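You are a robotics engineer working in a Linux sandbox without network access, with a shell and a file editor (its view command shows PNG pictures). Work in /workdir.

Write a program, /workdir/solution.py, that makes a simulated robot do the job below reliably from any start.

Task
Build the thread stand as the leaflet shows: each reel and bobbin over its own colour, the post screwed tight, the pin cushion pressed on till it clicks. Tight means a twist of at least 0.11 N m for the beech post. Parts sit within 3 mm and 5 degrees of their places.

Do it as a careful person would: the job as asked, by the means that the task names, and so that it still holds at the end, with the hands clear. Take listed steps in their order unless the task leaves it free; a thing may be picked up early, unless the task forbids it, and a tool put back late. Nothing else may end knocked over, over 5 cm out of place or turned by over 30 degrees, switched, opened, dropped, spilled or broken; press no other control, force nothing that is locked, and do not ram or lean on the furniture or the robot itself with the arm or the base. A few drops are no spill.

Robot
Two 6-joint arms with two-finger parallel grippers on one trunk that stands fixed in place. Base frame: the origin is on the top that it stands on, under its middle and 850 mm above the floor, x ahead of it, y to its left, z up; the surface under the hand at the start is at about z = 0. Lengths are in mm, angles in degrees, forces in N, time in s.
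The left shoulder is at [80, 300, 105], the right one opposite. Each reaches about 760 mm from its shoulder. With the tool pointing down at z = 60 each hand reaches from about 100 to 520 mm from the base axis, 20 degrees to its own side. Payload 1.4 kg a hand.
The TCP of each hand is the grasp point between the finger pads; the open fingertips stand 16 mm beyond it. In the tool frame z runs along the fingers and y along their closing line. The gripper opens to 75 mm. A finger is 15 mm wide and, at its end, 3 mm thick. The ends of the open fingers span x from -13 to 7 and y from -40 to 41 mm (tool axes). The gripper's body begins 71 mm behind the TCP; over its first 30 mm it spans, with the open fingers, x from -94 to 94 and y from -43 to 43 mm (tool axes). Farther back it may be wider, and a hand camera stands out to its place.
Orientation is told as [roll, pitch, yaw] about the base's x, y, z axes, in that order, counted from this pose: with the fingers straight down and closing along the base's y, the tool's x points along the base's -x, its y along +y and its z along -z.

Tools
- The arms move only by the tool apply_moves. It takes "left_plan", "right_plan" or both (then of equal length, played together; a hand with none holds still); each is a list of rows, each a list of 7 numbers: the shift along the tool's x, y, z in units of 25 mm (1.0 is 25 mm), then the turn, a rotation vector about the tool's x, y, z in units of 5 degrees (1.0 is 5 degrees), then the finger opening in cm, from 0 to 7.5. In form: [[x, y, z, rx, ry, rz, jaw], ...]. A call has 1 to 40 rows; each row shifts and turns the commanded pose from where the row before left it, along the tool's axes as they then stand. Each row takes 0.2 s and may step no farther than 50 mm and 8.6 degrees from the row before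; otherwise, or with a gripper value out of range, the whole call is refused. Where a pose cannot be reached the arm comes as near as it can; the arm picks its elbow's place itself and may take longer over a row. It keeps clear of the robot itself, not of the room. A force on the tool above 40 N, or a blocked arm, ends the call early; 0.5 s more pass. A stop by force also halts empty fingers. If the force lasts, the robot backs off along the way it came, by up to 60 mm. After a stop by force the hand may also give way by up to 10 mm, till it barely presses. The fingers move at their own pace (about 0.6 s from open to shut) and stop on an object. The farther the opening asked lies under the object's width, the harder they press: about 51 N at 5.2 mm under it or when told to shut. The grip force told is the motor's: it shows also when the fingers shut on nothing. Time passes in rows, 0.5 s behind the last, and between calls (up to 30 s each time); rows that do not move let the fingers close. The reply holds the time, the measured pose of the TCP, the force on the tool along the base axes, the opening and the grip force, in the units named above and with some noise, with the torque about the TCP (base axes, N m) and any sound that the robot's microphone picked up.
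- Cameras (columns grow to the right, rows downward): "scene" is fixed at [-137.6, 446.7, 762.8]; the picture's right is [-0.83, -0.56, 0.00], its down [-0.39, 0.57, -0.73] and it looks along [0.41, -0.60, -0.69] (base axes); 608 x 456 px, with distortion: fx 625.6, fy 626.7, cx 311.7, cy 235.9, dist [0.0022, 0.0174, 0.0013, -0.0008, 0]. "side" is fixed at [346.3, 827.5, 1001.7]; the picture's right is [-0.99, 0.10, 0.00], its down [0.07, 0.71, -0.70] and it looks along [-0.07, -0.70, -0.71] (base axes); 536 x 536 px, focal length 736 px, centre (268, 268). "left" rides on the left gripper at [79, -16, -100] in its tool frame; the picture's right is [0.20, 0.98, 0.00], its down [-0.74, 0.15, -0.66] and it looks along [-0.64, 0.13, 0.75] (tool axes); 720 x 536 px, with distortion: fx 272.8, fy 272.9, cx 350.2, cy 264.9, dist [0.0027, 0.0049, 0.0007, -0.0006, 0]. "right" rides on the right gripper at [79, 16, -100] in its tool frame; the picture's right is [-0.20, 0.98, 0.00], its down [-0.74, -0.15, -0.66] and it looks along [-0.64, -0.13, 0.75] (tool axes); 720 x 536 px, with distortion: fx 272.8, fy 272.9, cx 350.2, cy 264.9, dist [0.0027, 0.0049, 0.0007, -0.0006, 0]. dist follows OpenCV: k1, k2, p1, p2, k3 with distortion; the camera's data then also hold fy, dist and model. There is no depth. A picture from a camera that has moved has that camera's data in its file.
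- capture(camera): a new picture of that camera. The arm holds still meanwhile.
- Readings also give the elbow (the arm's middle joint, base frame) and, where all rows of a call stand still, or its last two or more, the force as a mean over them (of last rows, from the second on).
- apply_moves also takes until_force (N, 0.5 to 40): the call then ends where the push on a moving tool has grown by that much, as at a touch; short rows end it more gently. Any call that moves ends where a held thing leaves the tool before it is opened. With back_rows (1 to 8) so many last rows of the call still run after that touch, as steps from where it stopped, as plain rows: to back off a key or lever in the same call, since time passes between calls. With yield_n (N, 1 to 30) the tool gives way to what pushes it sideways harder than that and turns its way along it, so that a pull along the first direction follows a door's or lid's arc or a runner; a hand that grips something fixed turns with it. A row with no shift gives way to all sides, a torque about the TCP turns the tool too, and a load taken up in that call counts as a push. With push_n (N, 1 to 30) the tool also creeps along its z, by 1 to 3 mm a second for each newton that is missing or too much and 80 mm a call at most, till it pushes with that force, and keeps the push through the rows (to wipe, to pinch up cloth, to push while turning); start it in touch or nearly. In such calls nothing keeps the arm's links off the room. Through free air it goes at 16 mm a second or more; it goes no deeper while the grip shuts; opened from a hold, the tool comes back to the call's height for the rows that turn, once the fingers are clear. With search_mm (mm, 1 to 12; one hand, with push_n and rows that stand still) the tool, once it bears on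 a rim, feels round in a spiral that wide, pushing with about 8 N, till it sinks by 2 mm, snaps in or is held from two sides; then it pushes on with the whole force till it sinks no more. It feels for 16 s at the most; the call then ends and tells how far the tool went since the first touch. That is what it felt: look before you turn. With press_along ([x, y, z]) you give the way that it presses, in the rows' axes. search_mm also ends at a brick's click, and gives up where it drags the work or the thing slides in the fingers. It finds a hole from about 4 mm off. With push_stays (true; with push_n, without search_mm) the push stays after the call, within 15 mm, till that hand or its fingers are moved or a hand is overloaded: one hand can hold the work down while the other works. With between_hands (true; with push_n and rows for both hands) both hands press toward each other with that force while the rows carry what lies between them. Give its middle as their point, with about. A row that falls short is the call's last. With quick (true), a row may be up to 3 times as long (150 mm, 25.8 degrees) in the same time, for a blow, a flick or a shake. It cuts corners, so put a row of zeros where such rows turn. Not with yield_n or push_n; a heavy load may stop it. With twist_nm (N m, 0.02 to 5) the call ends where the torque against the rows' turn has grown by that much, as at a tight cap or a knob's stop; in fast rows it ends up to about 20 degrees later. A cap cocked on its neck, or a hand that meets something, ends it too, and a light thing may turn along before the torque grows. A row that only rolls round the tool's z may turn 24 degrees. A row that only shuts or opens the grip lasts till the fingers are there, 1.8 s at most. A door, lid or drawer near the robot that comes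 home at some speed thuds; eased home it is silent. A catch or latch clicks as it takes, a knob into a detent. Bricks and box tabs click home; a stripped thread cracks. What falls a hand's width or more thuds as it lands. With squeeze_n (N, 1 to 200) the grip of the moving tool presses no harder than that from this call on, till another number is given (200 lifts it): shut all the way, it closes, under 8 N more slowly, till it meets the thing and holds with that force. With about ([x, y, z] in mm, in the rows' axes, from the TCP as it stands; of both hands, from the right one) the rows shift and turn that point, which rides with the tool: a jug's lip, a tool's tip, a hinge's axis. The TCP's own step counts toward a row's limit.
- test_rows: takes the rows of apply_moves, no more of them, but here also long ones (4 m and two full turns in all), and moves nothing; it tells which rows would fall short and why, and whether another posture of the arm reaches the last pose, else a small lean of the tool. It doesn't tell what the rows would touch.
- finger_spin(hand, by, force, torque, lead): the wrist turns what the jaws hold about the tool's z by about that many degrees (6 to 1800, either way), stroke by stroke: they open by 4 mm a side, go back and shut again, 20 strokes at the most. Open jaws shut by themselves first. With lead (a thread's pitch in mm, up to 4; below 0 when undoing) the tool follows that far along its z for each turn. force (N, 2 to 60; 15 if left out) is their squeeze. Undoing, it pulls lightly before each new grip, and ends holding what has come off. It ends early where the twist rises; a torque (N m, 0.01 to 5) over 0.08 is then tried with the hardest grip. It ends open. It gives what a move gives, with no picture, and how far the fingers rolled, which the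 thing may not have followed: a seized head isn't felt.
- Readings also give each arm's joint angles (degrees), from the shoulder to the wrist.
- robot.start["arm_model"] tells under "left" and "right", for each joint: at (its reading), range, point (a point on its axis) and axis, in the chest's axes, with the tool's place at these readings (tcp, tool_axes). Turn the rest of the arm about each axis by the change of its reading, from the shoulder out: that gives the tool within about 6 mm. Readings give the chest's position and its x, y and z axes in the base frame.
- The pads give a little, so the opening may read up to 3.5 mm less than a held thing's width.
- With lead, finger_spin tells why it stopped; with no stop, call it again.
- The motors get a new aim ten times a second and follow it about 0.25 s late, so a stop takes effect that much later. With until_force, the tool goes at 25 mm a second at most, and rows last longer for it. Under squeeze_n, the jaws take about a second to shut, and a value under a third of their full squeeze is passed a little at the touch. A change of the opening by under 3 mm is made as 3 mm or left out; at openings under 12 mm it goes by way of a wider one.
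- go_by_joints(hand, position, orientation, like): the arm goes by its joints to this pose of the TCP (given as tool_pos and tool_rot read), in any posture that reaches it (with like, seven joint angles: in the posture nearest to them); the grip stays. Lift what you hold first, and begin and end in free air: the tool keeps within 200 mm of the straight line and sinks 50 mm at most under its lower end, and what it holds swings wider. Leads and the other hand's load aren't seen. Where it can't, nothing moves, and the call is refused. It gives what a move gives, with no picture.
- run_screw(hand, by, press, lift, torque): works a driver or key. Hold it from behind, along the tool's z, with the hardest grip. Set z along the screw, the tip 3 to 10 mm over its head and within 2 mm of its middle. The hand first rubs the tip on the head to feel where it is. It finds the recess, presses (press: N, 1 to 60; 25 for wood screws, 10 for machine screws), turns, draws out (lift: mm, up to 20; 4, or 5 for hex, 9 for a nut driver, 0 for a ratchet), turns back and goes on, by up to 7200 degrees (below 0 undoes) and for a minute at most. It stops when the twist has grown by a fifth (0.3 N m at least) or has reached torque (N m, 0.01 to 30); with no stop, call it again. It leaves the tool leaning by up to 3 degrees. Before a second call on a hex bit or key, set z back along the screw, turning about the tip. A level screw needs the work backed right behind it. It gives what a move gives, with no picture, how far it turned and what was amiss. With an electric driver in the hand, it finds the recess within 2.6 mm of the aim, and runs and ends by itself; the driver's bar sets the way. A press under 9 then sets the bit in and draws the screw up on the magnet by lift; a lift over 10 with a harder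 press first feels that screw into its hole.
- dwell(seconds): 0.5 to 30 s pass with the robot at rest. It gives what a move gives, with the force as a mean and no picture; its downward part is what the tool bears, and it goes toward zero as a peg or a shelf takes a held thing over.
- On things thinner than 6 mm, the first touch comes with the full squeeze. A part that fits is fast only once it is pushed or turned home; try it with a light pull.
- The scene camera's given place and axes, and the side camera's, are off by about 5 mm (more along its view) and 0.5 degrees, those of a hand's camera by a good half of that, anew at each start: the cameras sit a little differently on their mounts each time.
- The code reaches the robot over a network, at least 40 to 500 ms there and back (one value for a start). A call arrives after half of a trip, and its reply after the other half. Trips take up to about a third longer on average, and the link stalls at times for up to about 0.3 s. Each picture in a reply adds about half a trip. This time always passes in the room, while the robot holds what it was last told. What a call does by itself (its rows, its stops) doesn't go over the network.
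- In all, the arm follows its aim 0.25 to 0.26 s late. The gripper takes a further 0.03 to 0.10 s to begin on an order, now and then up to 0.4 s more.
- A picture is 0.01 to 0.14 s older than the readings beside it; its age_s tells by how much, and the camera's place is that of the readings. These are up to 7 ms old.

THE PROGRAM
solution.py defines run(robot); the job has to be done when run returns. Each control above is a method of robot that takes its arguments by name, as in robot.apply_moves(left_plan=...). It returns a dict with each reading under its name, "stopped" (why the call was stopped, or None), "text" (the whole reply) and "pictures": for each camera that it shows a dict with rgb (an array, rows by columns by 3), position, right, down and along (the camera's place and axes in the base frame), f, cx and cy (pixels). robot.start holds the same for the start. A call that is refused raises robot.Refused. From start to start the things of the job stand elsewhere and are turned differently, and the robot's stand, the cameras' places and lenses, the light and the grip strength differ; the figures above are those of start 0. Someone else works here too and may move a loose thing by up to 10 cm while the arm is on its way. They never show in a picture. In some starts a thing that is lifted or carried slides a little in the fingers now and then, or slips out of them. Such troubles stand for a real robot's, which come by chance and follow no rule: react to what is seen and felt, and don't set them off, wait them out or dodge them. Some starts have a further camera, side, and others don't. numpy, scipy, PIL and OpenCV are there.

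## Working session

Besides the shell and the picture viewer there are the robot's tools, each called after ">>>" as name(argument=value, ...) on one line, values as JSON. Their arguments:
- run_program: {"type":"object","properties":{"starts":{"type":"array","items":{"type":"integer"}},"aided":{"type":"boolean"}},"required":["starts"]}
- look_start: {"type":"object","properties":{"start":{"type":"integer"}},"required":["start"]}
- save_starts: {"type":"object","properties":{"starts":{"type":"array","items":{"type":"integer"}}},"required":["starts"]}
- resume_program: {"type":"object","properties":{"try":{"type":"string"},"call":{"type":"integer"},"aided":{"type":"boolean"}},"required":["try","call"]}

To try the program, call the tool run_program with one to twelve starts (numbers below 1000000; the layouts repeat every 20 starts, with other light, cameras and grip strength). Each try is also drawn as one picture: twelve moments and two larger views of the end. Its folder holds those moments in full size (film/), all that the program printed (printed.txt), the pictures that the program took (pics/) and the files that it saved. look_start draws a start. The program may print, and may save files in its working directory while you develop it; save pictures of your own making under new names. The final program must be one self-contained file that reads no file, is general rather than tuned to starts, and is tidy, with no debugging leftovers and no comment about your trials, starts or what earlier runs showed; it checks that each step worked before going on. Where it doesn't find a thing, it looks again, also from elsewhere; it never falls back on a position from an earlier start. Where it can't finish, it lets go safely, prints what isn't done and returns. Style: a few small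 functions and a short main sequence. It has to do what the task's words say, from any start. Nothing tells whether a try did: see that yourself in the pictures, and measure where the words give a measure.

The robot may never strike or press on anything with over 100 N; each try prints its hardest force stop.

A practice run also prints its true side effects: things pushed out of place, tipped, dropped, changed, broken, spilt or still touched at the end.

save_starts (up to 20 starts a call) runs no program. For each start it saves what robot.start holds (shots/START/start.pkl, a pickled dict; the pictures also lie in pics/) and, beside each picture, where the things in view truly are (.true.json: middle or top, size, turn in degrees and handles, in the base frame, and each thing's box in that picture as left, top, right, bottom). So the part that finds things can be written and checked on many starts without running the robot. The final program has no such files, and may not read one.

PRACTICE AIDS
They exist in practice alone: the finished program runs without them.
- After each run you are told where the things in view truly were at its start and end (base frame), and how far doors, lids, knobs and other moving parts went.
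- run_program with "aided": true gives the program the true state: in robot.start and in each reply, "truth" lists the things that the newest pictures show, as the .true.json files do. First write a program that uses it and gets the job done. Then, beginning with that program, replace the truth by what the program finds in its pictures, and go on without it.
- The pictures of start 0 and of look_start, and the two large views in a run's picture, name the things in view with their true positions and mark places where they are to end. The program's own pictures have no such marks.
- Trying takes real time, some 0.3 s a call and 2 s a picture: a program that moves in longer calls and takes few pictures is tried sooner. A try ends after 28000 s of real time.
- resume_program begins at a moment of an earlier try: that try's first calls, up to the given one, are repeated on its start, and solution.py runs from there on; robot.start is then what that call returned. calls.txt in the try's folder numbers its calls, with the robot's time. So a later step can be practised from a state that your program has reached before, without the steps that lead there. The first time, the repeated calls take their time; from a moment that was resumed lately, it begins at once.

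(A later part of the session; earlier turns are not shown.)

```bash
cd /workdir; ls; wc -l src/*.py; cat mk.sh; cat x7.py
```

```text
__pycache__
arm0.py
cache
drift.py
drift2.py
e1.py
fing.pkl
fing.py
kin.py
lagdata.py
lib.py
mk.sh
mont.py
offplan.py
ov.py
pf.py
pf2.py
pics
pnp.pkl
pnp.py
rl.py
runs
sends.py
shots
solution.py
src
src_old1
src_old2
st.py
start0
sv.py
t.py
t1.py
t2.py
t3.py
t4.py
t5.py
t6.py
t7.py
t8.py
t9.py
v
vis0.py
x1.py
x10.py
x2.py
x3.py
x4.py
x5.py
x6.py
x7.py
x8.py
x9.py
xc.py
   89 src/a_geo.py
  153 src/b_shapes.py
  251 src/c_vision.py
  304 src/d_arm.py
  100 src/e_bench.py
  207 src/f_job.py
   98 src/g_steps.py
   98 src/z_dev.py
 1300 total
#!/bin/bash
# mk.sh main.py [run dir with survey.pkl | run:checkpoint ...] -> dev solution.py ; lib.py for offline use
cd /workdir; cat src/[a-y]_*.py > lib.py; m=$1; shift
python3 - "$@" > /tmp/cal.txt <<'P'
import sys,pickle
C={};S=None
for d in sys.argv[1:]:
    if ':' in d:
        d,n=d.split(':');S=pickle.load(open(f'runs/{d}/states.pkl','rb'))[n];print('resume after',S[0],'calls',file=sys.stderr)
    else:
        k,c=pickle.load(open(f'runs/{d}/survey.pkl','rb'));C[k]=c
print('CACHE = '+repr(C));print('STATE = '+repr(S))
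P
cat lib.py $m /tmp/cal.txt src/z_dev.py > solution.py; python3 -m py_compile solution.py
VERBOSE = False
def run(robot):
    b = Bench(robot); b.survey(); first = {(t['name'], tuple(t['centre'])) for t in robot.start['truth']}
    print('errors', [a.errors[:6].round(1).tolist() for a in b.arms], len(b.parts))
    for kind, ring in STEPS[len(b.stand.parts):]:
        try: mount(b, kind, ring)
        except Failed as e:
            print('FAILED', e, len(robot.log)); robot.dwell(seconds=2); robot.capture(camera='scene')
            print([(t['name'], t['centre'], t['tilt']) for t in robot.truth if (t['name'], tuple(t['centre'])) not in first]); checkpoint(b, 'fail'); return
        checkpoint(b, str(len(b.stand.parts)))
    for a in b.arms: travel(b, a, overview_pose(a, *PARKED))
    print('ALL DONE')
```

```bash
cd /workdir; cat src/a_geo.py src/b_shapes.py src/c_vision.py
```

```text
"""Builds the thread stand: post, spindles, reels, bobbins, pin cushion.

Every part is a turned shape of known profile. The hand cameras fit these shapes to the edges in
their pictures; that calibrates the arms and guides each pick and each insertion.
Lengths are in mm, angles in degrees; a pose is a 4 x 4 matrix.
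"""
import copy
import itertools
from collections import namedtuple

import cv2
import numpy as np
from scipy.optimize import least_squares
from scipy.spatial import ConvexHull

inv, norm = np.linalg.inv, np.linalg.norm
UP = np.array([0.0, 0.0, 1.0])


class Failed(Exception):
    """A step did not work."""


# ---------------------------------------------------------------- geometry

def turn(vector):
    """Rotation matrix of a rotation vector."""
    return cv2.Rodrigues(np.radians(np.asarray(vector, float)))[0]


def turn_of(R):
    """Rotation vector of a rotation matrix."""
    v = np.array([R[2, 1] - R[1, 2], R[0, 2] - R[2, 0], R[1, 0] - R[0, 1]]) / 2
    return np.degrees(v * np.arctan2(norm(v), (np.trace(R) - 1) / 2) / max(norm(v), 1e-12))


def pose(place=(0, 0, 0), R=np.eye(3)):
    T = np.eye(4)
    T[:3, :3], T[:3, 3] = R, place
    return T


def carry(T, points):
    return np.asarray(points, float) @ T[:3, :3].T + T[:3, 3]


def nudged(T, step):
    """T shifted and turned along its own axes."""
    return T @ pose(step[:3], turn(step[3:]))


def step_to(A, B):
    """The step for which nudged(A, step) is B."""
    D = inv(A) @ B
    return np.r_[D[:3, 3], turn_of(D[:3, :3])]


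def shifted(T, shift):
    return pose(T[:3, 3] + shift, T[:3, :3])


def raised(T, height):
    return shifted(T, UP * height)


def between(A, B, pace):
    """Poses on the straight way from A to B, at most pace apart, ending with B."""
    shift, swing = B[:3, 3] - A[:3, 3], turn_of(A[:3, :3].T @ B[:3, :3])
    count = int(max(norm(shift) / pace, norm(swing) / (pace / 3))) + 1
    return [pose(A[:3, 3] + share * shift, A[:3, :3] @ turn(share * swing)) for share in np.arange(1, count + 1) / count]


def lean_of(T):
    return np.degrees(np.arccos(np.clip(T[2, 2], -1, 1)))


def bearing(v):
    return np.degrees(np.arctan2(v[1], v[0]))


def circle(n):
    a = np.arange(n) * 2 * np.pi / n
    return np.c_[np.cos(a), np.sin(a), np.zeros(n)]


def hand_axes(yaw, tilt):
    """Fingers down, closing level; tilt swings the fingertips forward."""
    return turn([0, 0, yaw]) @ turn([0, -tilt, 0]) @ np.diag([-1.0, 1.0, -1.0])


# ---------------------------------------------------------------- the parts

# Profiles as (radius, height, surface up to the next point); "own" is the part's colour.
PROFILES = {
    "reel": [(4.1, 0, "wood"), (15.3, 0, "wood"), (15.3, 2.1, "wood"), (14.6, 2.1, "own"), (14.6, 39.9, "wood"),
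             (15.3, 39.9, "wood"), (15.3, 42, "shiny"), (4.1, 42, None)],
    "bobbin": [(4, 0, "own"), (10.2, 0, "own"), (10.2, 11.6, "own"), (4, 11.6, None)],
    "spindle": [(0, 0, "shiny"), (2.3, 0, "shiny"), (2.9, 1, "shiny"), (2.9, 18, "own"), (7.17, 18, "own"),
                (7.17, 26.6, "own"), (2.8, 26.6, "own"), (2.8, 85.8, "own"), (1.4, 89, "own"), (0, 89, None)],
    "post": [(0, 0, "own"), (13.3, 0, "own"), (13.3, 21.6, "own"), (8.85, 30.7, "own"), (8.85, 58, "own"),
             (13.3, 66.4, "own"), (13.3, 95.9, "own"), (4.9, 95.9, "own"), (4.9, 106.3, "own"), (3.9, 107.3, "own"),
             (0, 107.3, None)],
    "cushion": [(0, 0, "wood"), (22, 0, "wood"), (22, 15.5, "wood"), (21, 15.5, "own"), (23.2, 19.5, "own"),
                (22.5, 24.5, "own"), (20.5, 29.5, "own"), (10, 34.5, "own"), (0, 36, None)],
    "ring": [(8, 0, None), (22.5, 0, None), (22.5, 0.01, "own"), (8, 0.01, None)],
}
# Hue range and least saturation of each surface.
COLOURS = {"red": (-20, 12, 0.3), "yellow": (39, 62, 0.5), "green": (80, 170, 0.2), "blue": (195, 240, 0.2),
           "purple": (250, 305, 0.25), "brass": (30, 56, 0.62), "wood": (18, 42, 0.25), "shiny": (0, 361, -1)}
RINGS = {"green": (48, -48), "blue": (-48, -48), "yellow": (48, 48), "red": (-48, 48)}
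FOOT_TOP = 27.6     # the level of the coloured rings
TRAY_FLOOR = 4.0
RACK_FLOOR = 8.0
PIN_LENGTH = 18.0

# A finger's outline as its camera sees it, from the back of the finger round the tip (tool frame).
FINGER_OUTLINE = np.array([[6.2, 23.7, -50], [6.2, 7.5, -11], [6.2, 2.7, 16], [6.2, 0, 16], [-6.6, 0, 16],
                           [-41.5, 1.4, -25]])


class Block:
    """A convex solid."""

    def __init__(self, corners):
        self.faces = ConvexHull(corners).equations

    def distance(self, points):
        return (points @ self.faces[:, :3].T + self.faces[:, 3]).max(-1)


def box(xs, ys, zs):
    return Block(list(itertools.product(xs, ys, zs)))


def finger_block(*sections):
    """A piece of a finger between sections given as (z, least x, thickness)."""
    return Block([(x, y, z) for z, far, thick in sections for x in (far, 6.2) for y in (0, thick)])


FINGER = [finger_block((16, -6.6, 2.7), (-11, -30, 7.5)), finger_block((-11, -30, 7.5), (-35, -53, 17.5)),
          finger_block((-35, -53, 17.5), (-57, -96, 27)), box((-96, 16), (-45, 30), (-80, -57))]
BODY = box((-96, 30), (-45, 45), (-200, -71))
CAMERA = box((30, 98), (-38, 38), (-200, -76))


class Gripper:
    """The gripper as a solid."""

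    def __init__(self, T, opening, solids=(BODY,)):
        self.pose, self.opening, self.solids = T, opening, solids

    def distance(self, points, gap=True):
        """Roughly how far the points lie outside; without gap, the room between the fingers counts as filled."""
        p = carry(inv(self.pose), points)
        q = p.copy()
        q[..., 1] = np.maximum(np.abs(p[..., 1]) - self.opening / 2, -np.inf if gap else 0)
        return np.min([b.distance(q) for b in FINGER] + [b.distance(p) for b in self.solids], 0)


class Part:
    """A turned part; its pose has the origin under its middle and z along its axis."""

    def __init__(self, kind, colour, T=None):
        self.kind, self.colour, self.pose = kind, colour, T
        self.name = f"{colour} {kind}"
        self.profile = np.array([p[:2] for p in PROFILES[kind]], float)
        self.surfaces = [colour if p[2] == "own" else p[2] for p in PROFILES[kind]]
        self.radius, self.height = self.profile.max(0)
        self.sunk = PIN_LENGTH if kind == "spindle" else 0.0

    def distance(self, points):
        """Roughly how far the points lie outside of the part."""
        p = carry(inv(self.pose), points)
        r, z = self.profile[1:-1].T
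        side = np.hypot(p[..., 0], p[..., 1]) - np.interp(p[..., 2], z + np.arange(len(z)) * 1e-6, r)
        return np.maximum(side, np.abs(p[..., 2] - self.height / 2) - self.height / 2)

    def skin(self):
        """Points on the part's surface."""
        r, z = self.profile[1:-1].T
        rings = [np.interp(h, z + np.arange(len(z)) * 1e-6, r) * circle(12) + h * UP
                 for h in np.linspace(0.1, self.height - 0.1, int(self.height / 6) + 2)]
        return carry(self.pose, np.vstack(rings))

    def outline(self, eye):
        """Contours seen from eye, as points, points a little outward of them, tangents and surfaces."""
        eye = carry(inv(self.pose), eye)
        along = np.roll(self.profile, -1, 0) - self.profile
        along /= np.maximum(norm(along, axis=1, keepdims=True), 1e-9)
        rows = []
        for i, (r, z) in enumerate(self.profile):
            u = circle(int(16 + 2 * r))
            points = r * u + z * UP
            facing = [((eye - points) * (along[j, 1] * u - along[j, 0] * UP)).sum(1) > 0 for j in (i - 1, i)]
            convex = along[i - 1, 0] * along[i, 1] - along[i - 1, 1] * along[i, 0] > 0
            unlike = self.surfaces[i - 1] != self.surfaces[i]
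            for j, side, sign in ((i - 1, 0, 1), (i, 1, -1)):
                seen = facing[side] & np.where(facing[1 - side], unlike, convex)
                outward = sign * (along[j, 0] * u + along[j, 1] * UP)
                if r > 0 and self.surfaces[j]:
                    rows += [(p, o, np.cross(UP, p), self.surfaces[j]) for p, o in zip(points[seen], outward[seen])]
            if self.surfaces[i] and abs(along[i, 1]) > 0.05:
                rows += self.flanks(i, along[i], eye)
        return [row for row in rows if row[0][2] >= self.sunk]

    def flanks(self, i, along, eye):
        """The two lines on which the eye's rays graze the cone from profile point i to the next."""
        start, end = self.profile[i:i + 2]
        cosine = (start[0] + along[0] / along[1] * (eye[2] - start[1])) / max(norm(eye[:2]), 1e-6)
        count = int(norm(end - start) / 2.5)
        if abs(cosine) > 0.95 or count < 1:
            return []
        rows = []
        for sign in (-1, 1):
            u = turn([0, 0, bearing(eye) + sign * np.degrees(np.arccos(cosine))])[:, 0]
            for r, z in start + np.outer((np.arange(count) + 0.5) / count, end - start):
                rows.append((r * u + z * UP, along[1] * u - along[0] * UP, along[0] * u + along[1] * UP,
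                             self.surfaces[i]))
        return rows


class Stand:
    """The foot with the parts mounted so far, whose poses count from the middle of its top."""
    kind = name = "foot"
    block = box((-78, 78), (-78, 78), (-FOOT_TOP, -0.5))

    def __init__(self, T=None):
        self.pose, self.parts = T, []

    def distance(self, points):
        p = carry(inv(self.pose), points)
        return np.min([solid.distance(p) for solid in [self.block, *self.parts]], 0)

    def skin(self):
        return carry(self.pose, np.vstack([UP * 13] + [part.skin() for part in self.parts]))

    def outline(self, eye):
        rows = [(np.r_[place, 0] + r * u, sign * u, np.cross(UP, u), colour) for colour, place in RINGS.items()
                for r, sign in ((22.5, 1), (8.03, -1)) for u in circle(int(12 + 2 * r))]
        for part in self.parts:
            rows += [(point + part.pose[:3, 3], *rest) for point, *rest in part.outline(carry(inv(self.pose), eye))]
        return rows

# ---------------------------------------------------------------- seeing

Outline = namedtuple("Outline", "points pixels normals surfaces")
Sighting = namedtuple("Sighting", "pose weight score count")
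NOT_SEEN = Sighting(None, None, 0.0, 0)
WORK_MIDDLE, WORK_REACH = np.array([280, 0]), np.array([200, 600])


class View:
    """One picture, with the pose of its camera and the gripper that stands in it."""

    def __init__(self, picture):
        self.pose = self.gripper = None
        self.rgb = picture["rgb"].astype(np.float32)
        self.focal = np.array([picture["f"], picture.get("fy", picture["f"])])
        self.centre = np.array([picture["cx"], picture["cy"]])
        self.dist = np.array(picture.get("dist", np.zeros(5)), float)
        smooth = cv2.GaussianBlur(self.rgb, (0, 0), 0.7)
        self.tones = np.log(smooth + 25)
        hue, saturation, value = cv2.split(cv2.cvtColor(smooth / 255, cv2.COLOR_RGB2HSV))
        self.masks = {name: (((hue - low) % 360 < high - low) & (saturation > least) & (value > 0.12)) * np.uint8(255)
                      for name, (low, high, least) in COLOURS.items()}

    def pixels(self, points, camera=None):
        p = carry(inv(self.pose if camera is None else camera), points)
        x, y = np.moveaxis(p[..., :2] / np.maximum(p[..., 2:], 1), -1, 0)
        k1, k2, p1, p2, k3 = self.dist
        r = x * x + y * y
        g = 1 + r * (k1 + r * (k2 + r * k3)) + 2 * p1 * y + 2 * p2 * x
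        return np.stack([x * g + p2 * r, y * g + p1 * r], -1) * self.focal + self.centre

    def on_level(self, pixels, z):
        """The points at height z that the pixels show."""
        flat = cv2.undistortPoints(((pixels - self.centre) / self.focal).reshape(-1, 1, 2), np.eye(3), self.dist)
        rays = np.c_[flat[:, 0], np.ones(len(flat))] @ self.pose[:3, :3].T
        return self.pose[:3, 3] + rays * (z - self.pose[2, 3]) / np.minimum(rays[:, 2:], -1e-3)

    def shows(self, pixels, margin=6):
        return ((pixels > margin) & (pixels < np.array(self.rgb.shape[1::-1]) - 1 - margin)).all(-1)

    def normals(self, points, tangents, outward=None):
        """Pixels of the points, and unit normals there to the tangents."""
        pixels = self.pixels(points)
        t = self.pixels(points + 0.01 * tangents) - pixels
        normals = t[..., ::-1] * [1, -1] / np.maximum(norm(t, axis=-1, keepdims=True), 1e-9)
        if outward is not None:
            normals *= np.sign((normals * (self.pixels(points + 0.01 * outward) - pixels)).sum(-1, keepdims=True))
        return pixels, normals

    def outline(self, thing, others):
        """The part of a thing's outline that nothing hides."""
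        points, outward, tangents, surfaces = contour(thing, self.pose[:3, 3], [self.gripper, *others])
        R = thing.pose[:3, :3]
        pixels, normals = self.normals(carry(thing.pose, points), tangents @ R.T, outward @ R.T)
        seen = self.shows(pixels)
        return Outline(points[seen], pixels[seen], normals[seen], surfaces[seen])

    def matches(self, pixels, surfaces):
        """Whether each row of pixels shows the colour of its surface."""
        result = np.zeros(pixels.shape[:2])
        for name in set(surfaces):
            result[surfaces == name] = sample(self.masks[name], pixels[surfaces == name]) / 255
        return result

    def evidence(self, pixels, normals, surfaces):
        """How well an outline suits the picture (0 to 1), for each column of places of its points."""
        inner, outer = pixels - 2 * normals, pixels + 2 * normals
        strength = np.minimum(contrast(sample(self.tones, outer) - sample(self.tones, inner)) / 0.25, 1)
        return (strength * self.matches(inner, surfaces) * (1 - 0.3 * self.matches(outer, surfaces))).mean(0)


def contour(thing, eye, others):
    """The points of a thing's outline that are in sight from eye, in its own frame."""
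    points, outward, tangents, surfaces = map(np.array, zip(*thing.outline(eye)))
    world, seen = carry(thing.pose, points), np.ones(len(points), bool)
    rays = world[:, None] + (eye - world)[:, None] * np.linspace(0.1, 0.9, 50)[:, None] ** 2
    for solid in {thing, *others}:
        seen[seen] = solid.distance(rays[seen]).min(1) > (-0.2 if solid is thing else 0.8)
    return points[seen], outward[seen], tangents[seen], surfaces[seen]


def contrast(jump):
    grey = jump.mean(-1)
    return np.hypot(0.6 * grey, 1.2 * norm(jump - grey[..., None], axis=-1))


def sample(image, pixels):
    pixels = pixels.astype(np.float32)
    return cv2.remap(image, pixels[..., 0], pixels[..., 1], cv2.INTER_LINEAR, borderMode=cv2.BORDER_REPLICATE)


def find_edges(view, pixels, normals, reach, merit):
    """How far along each normal the best edge lies, and how clear it is (0 to 1)."""
    steps = np.arange(-reach - 2, reach + 2.1, 0.5)
    lines = pixels[:, None] + steps[:, None] * normals[:, None]
    side = normals[:, None, ::-1] * [0.7, -0.7]
    colours = (sample(view.rgb, lines - side) + sample(view.rgb, lines) + sample(view.rgb, lines + side)) / 3
    jump = np.log(colours[:, 6:-2] + 25) - np.log(colours[:, 2:-6] + 25)
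    quality = merit(jump, steps[4:-4])
    best = (quality * np.exp(-0.5 * (steps[4:-4] / reach) ** 2)).argmax(1)
    rows = np.arange(len(best))
    window = colours[rows[:, None], best[:, None] + np.arange(9)]
    contrast = window[:, 0] - window[:, -1]
    share = ((window - window[:, -1:]) * contrast[:, None]).sum(2) / ((contrast ** 2).sum(1)[:, None] + 1e-6)
    offsets = steps[best] + 0.5 * np.clip(share, -0.1, 1.1).sum(1) - 0.25
    return offsets, np.clip((quality[rows, best] - 0.06) / 0.2, 0, 1)


def colour_edges(view, outline, reach):
    """Edges at which the outline's own colour ends."""
    def merit(jump, steps):
        inside, outside = (view.matches(outline.pixels[:, None] + (steps[:, None] + d) * outline.normals[:, None],
                                        outline.surfaces) for d in (-1.8, 1.8))
        return contrast(jump) * (0.15 + 0.85 * inside) * (1 - 0.4 * outside)
    return find_edges(view, outline.pixels, outline.normals, reach, merit)


def fit_step(project, pixels, normals, offsets, clarity, step, spread, blur):
    """The step, of the given spread, that best lays projected points on the found edges."""
    edges = pixels + offsets[:, None] * normals

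    def misses(x):
        return ((project(x) - edges) * normals).sum(1)
    for _ in range(6):
        miss = misses(step)
        slope = np.array([misses(step + 1e-3 * e) - miss for e in np.eye(6)]).T / 1e-3
        weights = clarity / (1 + (miss / blur) ** 2) ** 2 / (0.7 + blur) ** 2
        weight = slope.T @ (slope * weights[:, None])
        step = step - np.linalg.solve(weight + np.diag(spread ** -2), slope.T @ (weights * miss) + step / spread ** 2)
    return step, weight, clarity * (np.abs(misses(step)) < 1.2)


def best_shift(view, outline, reach):
    """The shift in the picture that suits the outline best."""
    grid = np.array(list(itertools.product(np.arange(-reach, reach + 0.1, 1.5), repeat=2)))
    merit = view.evidence(outline.pixels[:, None] + grid, outline.normals[:, None], outline.surfaces)
    return grid[(merit - 0.03 * (norm(grid, axis=1) / reach) ** 2).argmax()]


def sight(view, thing, spread, others=(), search=0):
    """Where the picture shows a thing that is thought to be at thing.pose, give or take spread."""
    guess, step, spread = thing.pose, np.zeros(6), np.array(spread, float)
    try:
        for reach, blur in ((search, 0), (4, 2.0), (2.5, 1.0), (1.5, 0.5)):
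            if reach == 0:
                continue
            thing.pose = nudged(guess, step)
            outline = view.outline(thing, others)
            if len(outline.points) < 12:
                return NOT_SEEN
            if blur:
                offsets, clarity = colour_edges(view, outline, reach)
            else:
                offsets, clarity = outline.normals @ best_shift(view, outline, reach), np.ones(len(outline.points))
            step, weight, hits = fit_step(lambda x: view.pixels(carry(nudged(guess, x), outline.points)),
                                          outline.pixels, outline.normals, offsets, clarity, step, spread,
                                          blur or reach)
        own = view.matches((outline.pixels - 2 * outline.normals)[:, None], outline.surfaces)[:, 0]
        return Sighting(nudged(guess, step), weight, (np.minimum(2 * hits, 1) * own).mean(), len(hits))
    finally:
        thing.pose = guess


def find_mount(views, mount):
    """The camera's true pose on the gripper, from the outline of the open fingers."""
    counts = (14, 8, 1, 4, 14)
    line = np.vstack([a + np.outer(np.arange(1, n + 1) / (n + 1), b - a)
                      for a, b, n in zip(FINGER_OUTLINE, FINGER_OUTLINE[1:], counts)])
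    runs = np.repeat(np.diff(FINGER_OUTLINE, axis=0), counts, 0)
    line[:, 1] += views[0].opening / 2
    points, tangents = np.vstack([line, line * [1, -1, 1]]), np.vstack([-runs, runs * [1, -1, 1]])
    view = copy.copy(views[0])
    view.pose, view.rgb = mount, np.max([v.rgb for v in views], 0)
    pixels, normals = view.normals(points, tangents)
    grid = np.array(list(itertools.product(range(-9, 10), range(-9, 10), range(-12, 13, 3)))) @ mount[:3, :3].T
    grey = np.log(cv2.GaussianBlur(view.rgb.mean(2), (0, 0), 1.5) + 20)
    moved = view.pixels(points - grid[:, None])
    gain = np.clip(sample(grey, moved + 2.5 * normals) - sample(grey, moved - 2.5 * normals), -0.3, 0.5)
    step = np.r_[grid[gain.sum(1).argmax()] @ mount[:3, :3], 0, 0, 0]
    for reach in (5, 3, 2, 1.5):
        view.pose = nudged(mount, step)
        pixels, normals = view.normals(points, tangents)
        offsets, clarity = find_edges(view, pixels, normals, reach, lambda jump, _: 0.6 * jump.mean(2))
        step, _, hits = fit_step(lambda x: view.pixels(points, nudged(mount, x)), pixels, normals, offsets,
                                 clarity, step, np.array([9, 9, 9, 0.6, 0.6, 0.6]), reach / 3)
    if hits.mean() < 0.5:
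        raise Failed("the hand camera does not show its fingers")
    return nudged(mount, step)


def likely_places(view, part, floor, count):
    """The places on a floor at which an upright part suits the picture best."""
    eye = view.pose[:3, 3]
    wide = cv2.dilate(view.masks[part.colour], np.ones((17, 17) if part.kind == "ring" else (7, 7)))
    pixels = 2.0 * np.argwhere(wide[::2, ::2])[:, ::-1]
    places = view.on_level(np.r_[pixels, [[0, 0]]], floor + part.height / 2)[:-1] - UP * part.height / 2
    places = places[(np.abs(places[:, :2] - WORK_MIDDLE) < WORK_REACH).all(1)]
    away = places[:, :2] - eye[:2]
    ranges, merit = norm(away, axis=1), np.zeros(len(places))
    for band in np.unique(ranges[ranges < 450] // 30):
        here = ranges // 30 == band
        part.pose = pose([eye[0] + 30 * band + 15, eye[1], floor])
        *vectors, surfaces = (a[::2] for a in contour(part, eye, []))
        x, y = (away[here] / ranges[here, None]).T
        axes = np.array([[x, y, 0 * x], [-y, x, 0 * x], [0 * x, 0 * x, 0 * x + 1]], np.float32)
        points, outward, tangents = (np.einsum("pi,ijn->pnj", v, axes) for v in vectors)
        merit[here] = view.evidence(*view.normals(points + places[here], tangents, outward), surfaces)
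    best = []
    while len(best) < count and merit.max(initial=0) > 0.25:
        best.append(places[merit.argmax()])
        merit[norm(places - best[-1], axis=1) < 20] = 0
    return best


def candidates(view, kind, colour, floor, spread, others=(), count=3):
    """Sightings of upright parts of one kind and colour anywhere in the picture, the best first."""
    part, found = Part(kind, colour), []
    for place in likely_places(view, part, floor, count):
        part.pose = pose(place)
        found.append(sight(view, part, spread, others))
    return sorted((s for s in found if s.score > 0.35), key=lambda s: -s.score)


def find_foot(view, spread, others=()):
    """Looks for the foot anywhere in the picture, by pairs of its rings."""
    rings = [(np.array(at), view.on_level(view.pixels(s.pose[:3, 3]), FOOT_TOP)[0, :2]) for colour, at in RINGS.items()
             for s in candidates(view, "ring", colour, FOOT_TOP, [20, 20, 20, 4, 4, 0.01], others)]
    best = NOT_SEEN
    for (a, seen_a), (b, seen_b) in itertools.combinations(rings, 2):
        if abs(norm(seen_a - seen_b) - norm(a - b)) < 0.15 * norm(a - b):
            R = turn([0, 0, bearing(seen_a - seen_b) - bearing(a - b)])
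            foot = Stand(pose(np.r_[(seen_a + seen_b) / 2 - R[:2, :2] @ (a + b) / 2, FOOT_TOP], R))
            foot.pose = align_rings(view, foot, rings, spread)
            seen = sight(view, foot, spread, others)
            best = max(best, seen, key=lambda s: s.score * s.count)
            if best.score > 0.75 and best.count > 150:
                break
    return best


def align_rings(view, foot, rings, spread):
    """The foot's pose that lays its rings on the ones that were seen near them."""
    near = [(np.r_[at, 0], view.pixels(np.r_[seen, FOOT_TOP])) for at, seen in rings
            if norm(carry(foot.pose, np.r_[at, 0])[:2] - seen) < 25]
    points, pixels = map(np.array, zip(*near))

    def misses(x):
        return np.r_[(view.pixels(carry(nudged(foot.pose, x), points)) - pixels).ravel(), x / spread]
    return nudged(foot.pose, least_squares(misses, np.zeros(6), diff_step=None, x_scale=1.0).x)
```

```bash
cd /workdir; cat src/d_arm.py src/e_bench.py
```

```text
# ---------------------------------------------------------------- the arms

JOINTS = [0, 1, 3, 4, 5, 6]
FRICTION = np.array([0.4, 0.3, 0.8, 0.75, 0.6, 0.6])     # how far an unloaded joint trails its command
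PLAY = np.array([0.18, 0.0, 0.0, 0.0, 0.06, 0.0])        # how far a link trails its motor
# Spread of what the readings miss: six joint offsets, sag of three joints per N m, shift of the arm's base.
ERROR_SPREAD = np.array([3.0] * 6 + [0.3] * 3 + [1.0, 1.0, 2.0])
JOINT_NOISE = 0.1
CAMERA_ROOM = 70.0     # between the hand's camera and the middle of the arm's own base
POISE = 9.0     # the height from which the last, exact move down begins


def read_pose(reply, side):
    roll, pitch, yaw = reply[side + "_tool_rot"]
    R = turn([0, 0, yaw]) @ turn([0, pitch, 0]) @ turn([roll, 0, 0])
    return pose(reply[side + "_tool_pos"], R @ hand_axes(0, 0))


def told_angles(T):
    """A tool pose's orientation as the robot tells it."""
    R = T[:3, :3] @ hand_axes(0, 0).T
    return np.degrees([np.arctan2(R[2, 1], R[2, 2]), -np.arcsin(R[2, 0]), np.arctan2(R[1, 0], R[0, 0])])


def squared(axes):
    """The rotation matrix nearest to three given axes."""
    u, _, v = np.linalg.svd(np.array(axes, float).T)
    return u @ v


class Chain:
    """An arm's kinematics."""

    def __init__(self, start, side):
        model, chest = start["arm_model"][side], np.array(start["chest position"])
        self.rest, self.limits = np.array(model["at"])[JOINTS], np.array(model["range"], float)[JOINTS]
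        self.points, self.axes = np.array(model["point"])[JOINTS] + chest, np.array(model["axis"])[JOINTS]
        self.axes /= norm(self.axes, axis=1, keepdims=True)
        self.tool = pose(model["tcp"] + chest, squared(model["tool_axes"]))

    def forward(self, q):
        """The tool's pose, and the joints' points and axes."""
        T, points, axes = np.eye(4), [], []
        for point, axis, angle in zip(self.points, self.axes, q - self.rest):
            points.append(T[:3, :3] @ point + T[:3, 3])
            axes.append(T[:3, :3] @ axis)
            R = turn(axis * angle)
            T = T @ pose(point - R @ point, R)
        return T @ self.tool, np.array(points), np.array(axes)

    def slopes(self, q):
        """The tool's pose, and its step for a degree of each joint."""
        T, points, axes = self.forward(q)
        return T, np.hstack([np.radians(np.cross(axes, T[:3, 3] - points)) @ T[:3, :3], axes @ T[:3, :3]]).T

    def guess(self, T):
        """Rough joint angles for a tool pose."""
        heading = bearing(T[:2, 3] - self.points[0, :2])
        swing = (bearing(T[:2, 1]) - 90 - heading + 180) % 360 - 180
        return np.array([heading * self.axes[0, 2], 20, 85, 65, 90, swing * self.axes[5, 2]])

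    def inverse(self, goal, q):
        """Joint angles near q that reach the goal, or None."""
        for _ in range(25):
            T, slopes = self.slopes(q)
            miss = step_to(T, goal)
            if np.abs(miss).max() < 2e-3:
                return q
            change = np.linalg.solve(slopes.T @ slopes + 1e-3 * np.eye(6), slopes.T @ miss)
            q = q + change * min(1, 25 / np.abs(change).max())
        return None

    def loads(self, q):
        """Torque of the arm's weight about its three pitch joints."""
        T, points, axes = self.forward(q)
        masses = np.array([1.5, 1.0, 0.4, 0.9])[:, None] * 9.81e-3
        middles = np.array([points[1:3].mean(0), points[2:4].mean(0), points[4], carry(T, [0, 0, -110])])
        return np.array([np.cross(UP, (masses * (middles - points[j]))[j - 1:].sum(0)) @ axes[j] for j in (1, 2, 3)])


class Arm:
    """One arm. Its poses are true ones: the readings, corrected by what its camera has taught."""

    def __init__(self, robot, side):
        self.robot, self.side, self.chain = robot, side, Chain(robot.start, side)
        self.base = self.chain.points[0, :2]
        self.errors, self.links = np.zeros(len(ERROR_SPREAD)), self.chain.rest
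        self.read(robot.start)
        self.jaw = self.opening
        self.held = self.grasp = self.felt = None
        picture = robot.start["pictures"][side]
        camera = pose(picture["position"], squared([picture[k] for k in ("right", "down", "along")]))
        self.mount = inv(read_pose(robot.start, side)) @ camera
        self.relax()

    def read(self, reply):
        """Takes the joint angles from a reply; the tool's pose, told more finely, refines them."""
        self.reply, self.opening = reply, reply[self.side + "_grip_width"]
        told = np.array(reply[self.side + "_joint angles"])[JOINTS]
        T, slopes = self.chain.slopes(told)
        miss = step_to(T, read_pose(reply, self.side))
        self.motors = told + np.linalg.solve(slopes.T @ slopes + 0.5 * np.eye(6), slopes.T @ miss)
        self.links = np.clip(self.links, self.motors - PLAY, self.motors + PLAY)

    def bend(self, q, errors):
        return errors[:6] + np.r_[0, errors[6:9] * self.chain.loads(q), 0, 0]

    def tool_at(self, q, errors):
        return shifted(self.chain.forward(q + self.bend(q, errors))[0], errors[9:])

    @property
    def tool(self):
        return self.tool_at(self.links, self.errors)

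    @property
    def tip(self):
        """The lower end of the held part in the tool's frame: as seen, and corrected by touch."""
        return self.grasp[:3, 3] + self.felt

    def fits(self, q, margin=1.2):
        """Whether the joints are within their limits and the hand's camera is clear of the arm's base."""
        camera = carry(self.chain.forward(q)[0], [98, 0, -100])
        return (np.all((q > self.chain.limits[:, 0] + margin) & (q < self.chain.limits[:, 1] - margin))
                and norm(camera[:2] - self.base) > CAMERA_ROOM + 4 * margin - max(camera[2] - 170, 0))

    def joints_for(self, T, margin=1.2):
        """The joint angles, as they would be read, at which the tool truly is at T; None if out of reach."""
        q = self.chain.inverse(shifted(T, -self.errors[9:]), self.chain.guess(T))
        if q is None:
            return None
        q = q - self.bend(q - self.errors[:6], self.errors)
        return q if self.fits(q, margin) else None

    def send(self, commands, rest=1, **options):
        """Plays joint commands as rows."""
        rows, T = [], self.chain.forward(self.command)[0]
        for q in commands:
            goal = self.chain.forward(q)[0]
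            step = step_to(T, goal)
            for left in range(int(max(norm(step[:3]) / 45, norm(step[3:]) / 8)) + 1, 0, -1):
                step = step_to(T, goal) / left
                rows.append([*(step[:3] / 25).tolist(), *(step[3:] / 5).tolist(), self.jaw / 10])
                T = nudged(T, step)
            self.command = q
        rows += [[0.0] * 6 + [self.jaw / 10]] * rest
        for i in range(0, len(rows), 40):
            self.read(self.robot.apply_moves(**{self.side + "_plan": rows[i:i + 40]}, **options))
            if self.reply["stopped"] or "out of reach" in self.reply["text"]:
                why = self.reply["stopped"] or "out of reach"
                self.relax()
                raise Failed(f"the {self.side} arm was stopped: {why}")

    def relax(self):
        """Sets the command to where the arm is, so that no joint pulls."""
        q, T = self.motors, self.chain.forward(self.motors)[0]
        self.read(self.robot.go_by_joints(hand=self.side, position=T[:3, 3].tolist(), orientation=told_angles(T).tolist(),
                                          like=np.insert(q, 2, 0).tolist()))
        self.command = q

    def go(self, stops, pace=30.0, urge=0.0):
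        """Takes the joints through the stops; each leads by its friction and play while it moves."""
        q, lead, commands = self.links, self.command - self.links, []
        for stop in stops:
            step = step_to(self.chain.forward(q)[0], self.chain.forward(stop)[0])
            count = int(max(norm(step[:3]) / pace, norm(step[3:]) / (pace / 5))) + 1
            push = np.clip((stop - q) / 0.1, -1, 1)
            drag = FRICTION + PLAY
            drag[1] += self.chain.loads(stop)[0] * (0.065 if push[1] > 0 else 0.12)
            if urge:
                drag = np.maximum(drag, np.sign(push) * lead + urge - np.abs(stop - q))
            lead = push * drag + (1 - np.abs(push)) * np.clip(lead, -FRICTION / 2, FRICTION / 2)
            commands += [q + (stop - q) * (i + 1) / count + lead for i in range(count)]
            self.links, q = q, stop
        self.send(commands)

    def move(self, *goals, pace=30.0):
        stops = [self.joints_for(goal) for goal in goals]
        if any(stop is None for stop in stops):
            raise Failed(f"the {self.side} arm does not reach {goals[-1][:3, 3].round()}")
        self.go(stops, pace)

    def line(self, goal, pace=12.0):
        """Moves straight to the goal."""
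        self.move(*between(self.tool, goal, pace), pace=pace + 1)

    def poise(self, goal):
        """Moves straight to just over the goal, from where the shoulder alone lowers the tool to it."""
        q = self.joints_for(goal)
        if q is None:
            raise Failed(f"the {self.side} arm does not reach {goal[:3, 3].round()}")
        q[1] -= np.degrees(POISE / norm(goal[:2, 3] - self.base))
        self.relax()
        self.line(self.tool_at(q, self.errors))

    def way_to(self, point, target):
        """Turns of the base, the shoulder and the wrist that bring a point of the tool to a target."""
        T, points, axes = self.chain.forward(self.links + self.bend(self.links, self.errors))
        levers = np.radians(np.cross(axes, carry(T, point) - points)).T
        return levers, target - carry(self.tool, point)

    def off_line(self, point, target):
        """How far a point of the tool would pass by the target if the shoulder alone lowered it."""
        levers, miss = self.way_to(point, target)
        return norm(miss - levers[:, 1] * miss[2] / levers[2, 1])

    def aim(self, point, target, tolerance):
        """Sets the arm so that lowering it by its shoulder alone brings a point of the tool to the target.

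        The wrist moves in jerks of a few millimetres, so it is nudged until one of them ends near enough.
        """
        for _ in range(30):
            if self.off_line(point, target) < tolerance:
                break
            levers, miss = self.way_to(point, target)
            change = np.zeros(6)
            change[[0, 1, 3]] = np.linalg.solve(levers[:, [0, 1, 3]], miss)
            change[1] = (miss[2] + POISE) / levers[2, 1] if miss[2] > -POISE / 2 else 0
            change[np.abs(change) * norm(levers, axis=0) < 0.7 * tolerance] = 0
            self.go([self.links + change], urge=0.15)
        self.relax()

    def lower(self, point, height, pace=4.0):
        """Lowers a point of the tool by the shoulder alone, so that the other joints do not stir."""
        levers, miss = self.way_to(point, UP * height)
        self.go([self.links + np.eye(6)[1] * miss[2] / levers[2, 1]], pace, urge=0.15)

    def set_jaw(self, opening):
        self.jaw = float(opening)
        self.send([], rest=2)

    def spin(self, angle, torque, pitch):
        """Screws on what stands between the fingers; tells how far it turned and whether it got tight."""
        reply = self.robot.finger_spin(hand=self.side, by=angle, force=20, torque=torque, lead=pitch)
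        self.read(reply)
        self.relax()
        return reply["fingers rolled"], "torque asked for" in reply["text"]

    def press(self, force):
        """Presses straight down; tells whether something clicked."""
        reply = self.robot.apply_moves(**{self.side + "_plan": [[0.0] * 6 + [self.jaw / 10]] * 10}, push_n=force,
                                       press_along=(-UP @ self.tool[:3, :3]).tolist())
        self.read(reply)
        self.relax()
        return "click" in reply["text"]

    def look(self):
        view = View(self.robot.capture(camera=self.side)["pictures"][self.side])
        view.arm, view.joints, view.opening = self, self.links, self.opening
        return self.locate(view)

    def locate(self, view):
        """Gives one of this arm's views the camera pose that the present calibration says."""
        view.gripper = Gripper(self.tool_at(view.joints, self.errors), view.opening)
        view.pose = view.gripper.pose @ self.mount
        return view

    def facing(self, place, tilt, swing=0.0):
        """A tool pose at a place, facing away from the arm's base but for swing."""
        return pose(place, hand_axes(bearing(np.asarray(place)[:2] - self.base) + swing, tilt))


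class Fix:
    """A sighting of a thing at rest, kept for the calibration."""

    def __init__(self, view, thing, seen):
        self.arm, self.joints, self.thing = view.arm, view.joints, thing
        self.in_tool = inv(view.gripper.pose) @ seen.pose
        ray = np.r_[(inv(seen.pose) @ view.pose)[:3, 3], 0, 0, 0] * (0.002 if thing.kind == "foot" else 0.01)
        self.spread = inv(seen.weight + 1e-6 * np.eye(6)) + np.outer(ray, ray)

    def miss(self, errors, step=np.zeros(6)):
        return step_to(self.arm.tool_at(self.joints, errors) @ self.in_tool, nudged(self.thing.pose, step))

    def linearised(self):
        """The miss, its slopes by the arm's errors and by the thing's place, and its weight."""
        errors = self.arm.errors
        miss = self.miss(errors)
        by_errors = np.array([self.miss(errors + 0.01 * e) - miss for e in np.eye(len(errors))]).T / 0.01
        by_place = np.array([self.miss(errors, 0.01 * e) - miss for e in np.eye(6)[[0, 1, 5]]]).T / 0.01
        return miss, by_errors, by_place, inv(self.spread + JOINT_NOISE ** 2 * by_errors[:, :6] @ by_errors[:, :6].T)


def calibrate(fixes):
    """Fits the arms' errors and the things' places to the fixes."""
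    arms, things = list({fix.arm: 0 for fix in fixes}), list({fix.thing: 0 for fix in fixes})
    size, split = len(ERROR_SPREAD), len(ERROR_SPREAD) * len(arms)
    prior = np.r_[np.tile(ERROR_SPREAD, len(arms)), np.full(3 * len(things), 100.0)] ** -2.0
    for tolerance in (200, 30, 10, 5, 4, 4):
        weight = np.diag(prior)
        pull = -prior * np.r_[np.concatenate([arm.errors for arm in arms]), np.zeros(3 * len(things))]
        for fix in fixes:
            miss, by_errors, by_place, trust = fix.linearised()
            slope = np.zeros((6, len(prior)))
            a, t = size * arms.index(fix.arm), split + 3 * things.index(fix.thing)
            slope[:, a:a + size], slope[:, t:t + 3] = by_errors, by_place
            trust = trust / (1 + miss @ trust @ miss / tolerance ** 2)
            weight += slope.T @ trust @ slope
            pull -= slope.T @ trust @ miss
        change = np.linalg.solve(weight, pull)
        for arm, step in zip(arms, change[:split].reshape(-1, size)):
            arm.errors = arm.errors + step
        for thing, (x, y, yaw) in zip(things, change[split:].reshape(-1, 3)):
            thing.pose = nudged(thing.pose, [x, y, 0, 0, 0, yaw])


# ---------------------------------------------------------------- the bench

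# Kind, colour, how many, and the height on which they stand at first.
KIT = [("post", "wood", 1, TRAY_FLOOR), ("spindle", "brass", 4, RACK_FLOOR), ("cushion", "purple", 1, TRAY_FLOOR)] + [
    (kind, colour, 1, TRAY_FLOOR) for kind in ("reel", "bobbin") for colour in RINGS]
# Views of the whole bench: distance from the arm's base, bearing inward, height, tilt, swing.
OVERVIEW = [(250, -12, 185, 12, 0), (290, 5, 180, 15, 25), (220, 25, 175, 5, 0), (250, 50, 180, 10, 0),
            (300, 45, 175, 18, -20)]
# Views of the foot: distance before it, to its side, height, tilt, swing.
CLOSE_VIEWS = [(30, 40, 170, 18, 20), (70, -40, 150, 30, -25), (20, -30, 120, 20, 25), (40, 30, 100, 27, -20),
               (90, 0, 120, 40, 0), (-10, 0, 110, 10, 0), (0, 0, 70, 20, 0)]
PARKED = (240, -25, 200, 15)
UPRIGHT = [6, 6, 3, 1, 1, 0.01]
TRAVEL_HEIGHT = 215.0


def overview_pose(arm, distance, inward, height, tilt, swing=0):
    place = arm.base + distance * turn([0, 0, -inward * np.sign(arm.base[1])])[:2, 0]
    return arm.facing(np.r_[place, height], tilt, swing)


def above(arm, place, least_tilt=10, height=TRAVEL_HEIGHT):
    """A pose for travelling over everything, as upright as the arm can hold it."""
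    for tilt in range(int(least_tilt), 60, 3):
        T = arm.facing(np.r_[place[:2], height], tilt)
        if arm.joints_for(T, 4) is not None:
            return T
    raise Failed(f"the {arm.side} arm does not reach over {np.round(place[:2])}")


def park(arm):
    arm.move(above(arm, arm.tool[:3, 3]), overview_pose(arm, *PARKED))


class Bench:
    """The arms, and what they know of the foot and the parts."""

    def __init__(self, robot):
        self.arms = [Arm(robot, side) for side in ("right", "left")]
        self.stand, self.parts = Stand(), []

    def survey(self):
        """Calibrates both arms on the foot, then finds the parts."""
        views, fixes = [], []
        for arm in self.arms:
            arm.move(above(arm, arm.tool[:3, 3], height=175))
            park(arm)
        for arm in self.arms:
            views += self.study_foot(arm, fixes)
            park(arm)
        for view in views:
            view.arm.locate(view)
        for kind, colour, count, floor in KIT:
            self.parts += find_parts(views, kind, colour, count, floor, fixes)
        calibrate(fixes)

    def study_foot(self, arm, fixes):
        foot, views = self.stand, []
        for place in OVERVIEW:
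            arm.move(overview_pose(arm, *place))
            views.append(arm.look())
        arm.mount = find_mount(views, arm.mount)
        for view in views:
            seen = find_foot(arm.locate(view), np.array([20, 20, 15, 4, 4, 4.0]))
            if seen.score > 0.7 and seen.count > 120:
                fixes.append(Fix(view, foot, seen))
                foot.pose = pose([*seen.pose[:2, 3], FOOT_TOP], turn([0, 0, bearing(seen.pose[:2, 0])]))
        if not any(fix.arm is arm for fix in fixes):
            raise Failed("the foot is not to be seen")
        for before, aside, height, tilt, swing in CLOSE_VIEWS:
            calibrate(fixes)
            middle = foot.pose[:3, 3]
            offset = turn([0, 0, bearing(middle[:2] - arm.base) + swing]) @ [-before, aside, height - FOOT_TOP]
            T = arm.facing(middle + offset, tilt, swing)
            if arm.joints_for(T, 4) is not None:
                arm.move(T)
                view = arm.look()
                seen = sight(view, foot, [8, 8, 8, 2, 2, 2], search=15)
                if seen.score > 0.7:
                    fixes.append(Fix(view, foot, seen))
        calibrate(fixes)
        return views


def find_parts(views, kind, colour, count, floor, fixes):
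    """The parts of one kind and colour on which the views agree best."""
    sightings = [(view, seen) for view in views for seen in candidates(view, kind, colour, floor, UPRIGHT, count=count + 2)]
    parts = []
    while sightings and len(parts) < count:
        places = np.array([seen.pose[:2, 3] for _, seen in sightings])
        votes = np.array([seen.score ** 4 * min(seen.count, 60) for _, seen in sightings])
        near = norm(places[:, None] - places, axis=2) < 9
        group = near[(near @ votes).argmax()]
        middle = np.average(places[group], 0, votes[group])
        parts.append(Part(kind, colour, pose([*middle, floor])))
        fixes += [Fix(view, parts[-1], seen) for view, seen in itertools.compress(sightings, group) if seen.score > 0.55]
        sightings = list(itertools.compress(sightings, norm(places - middle, axis=1) > 30))
    return parts
```

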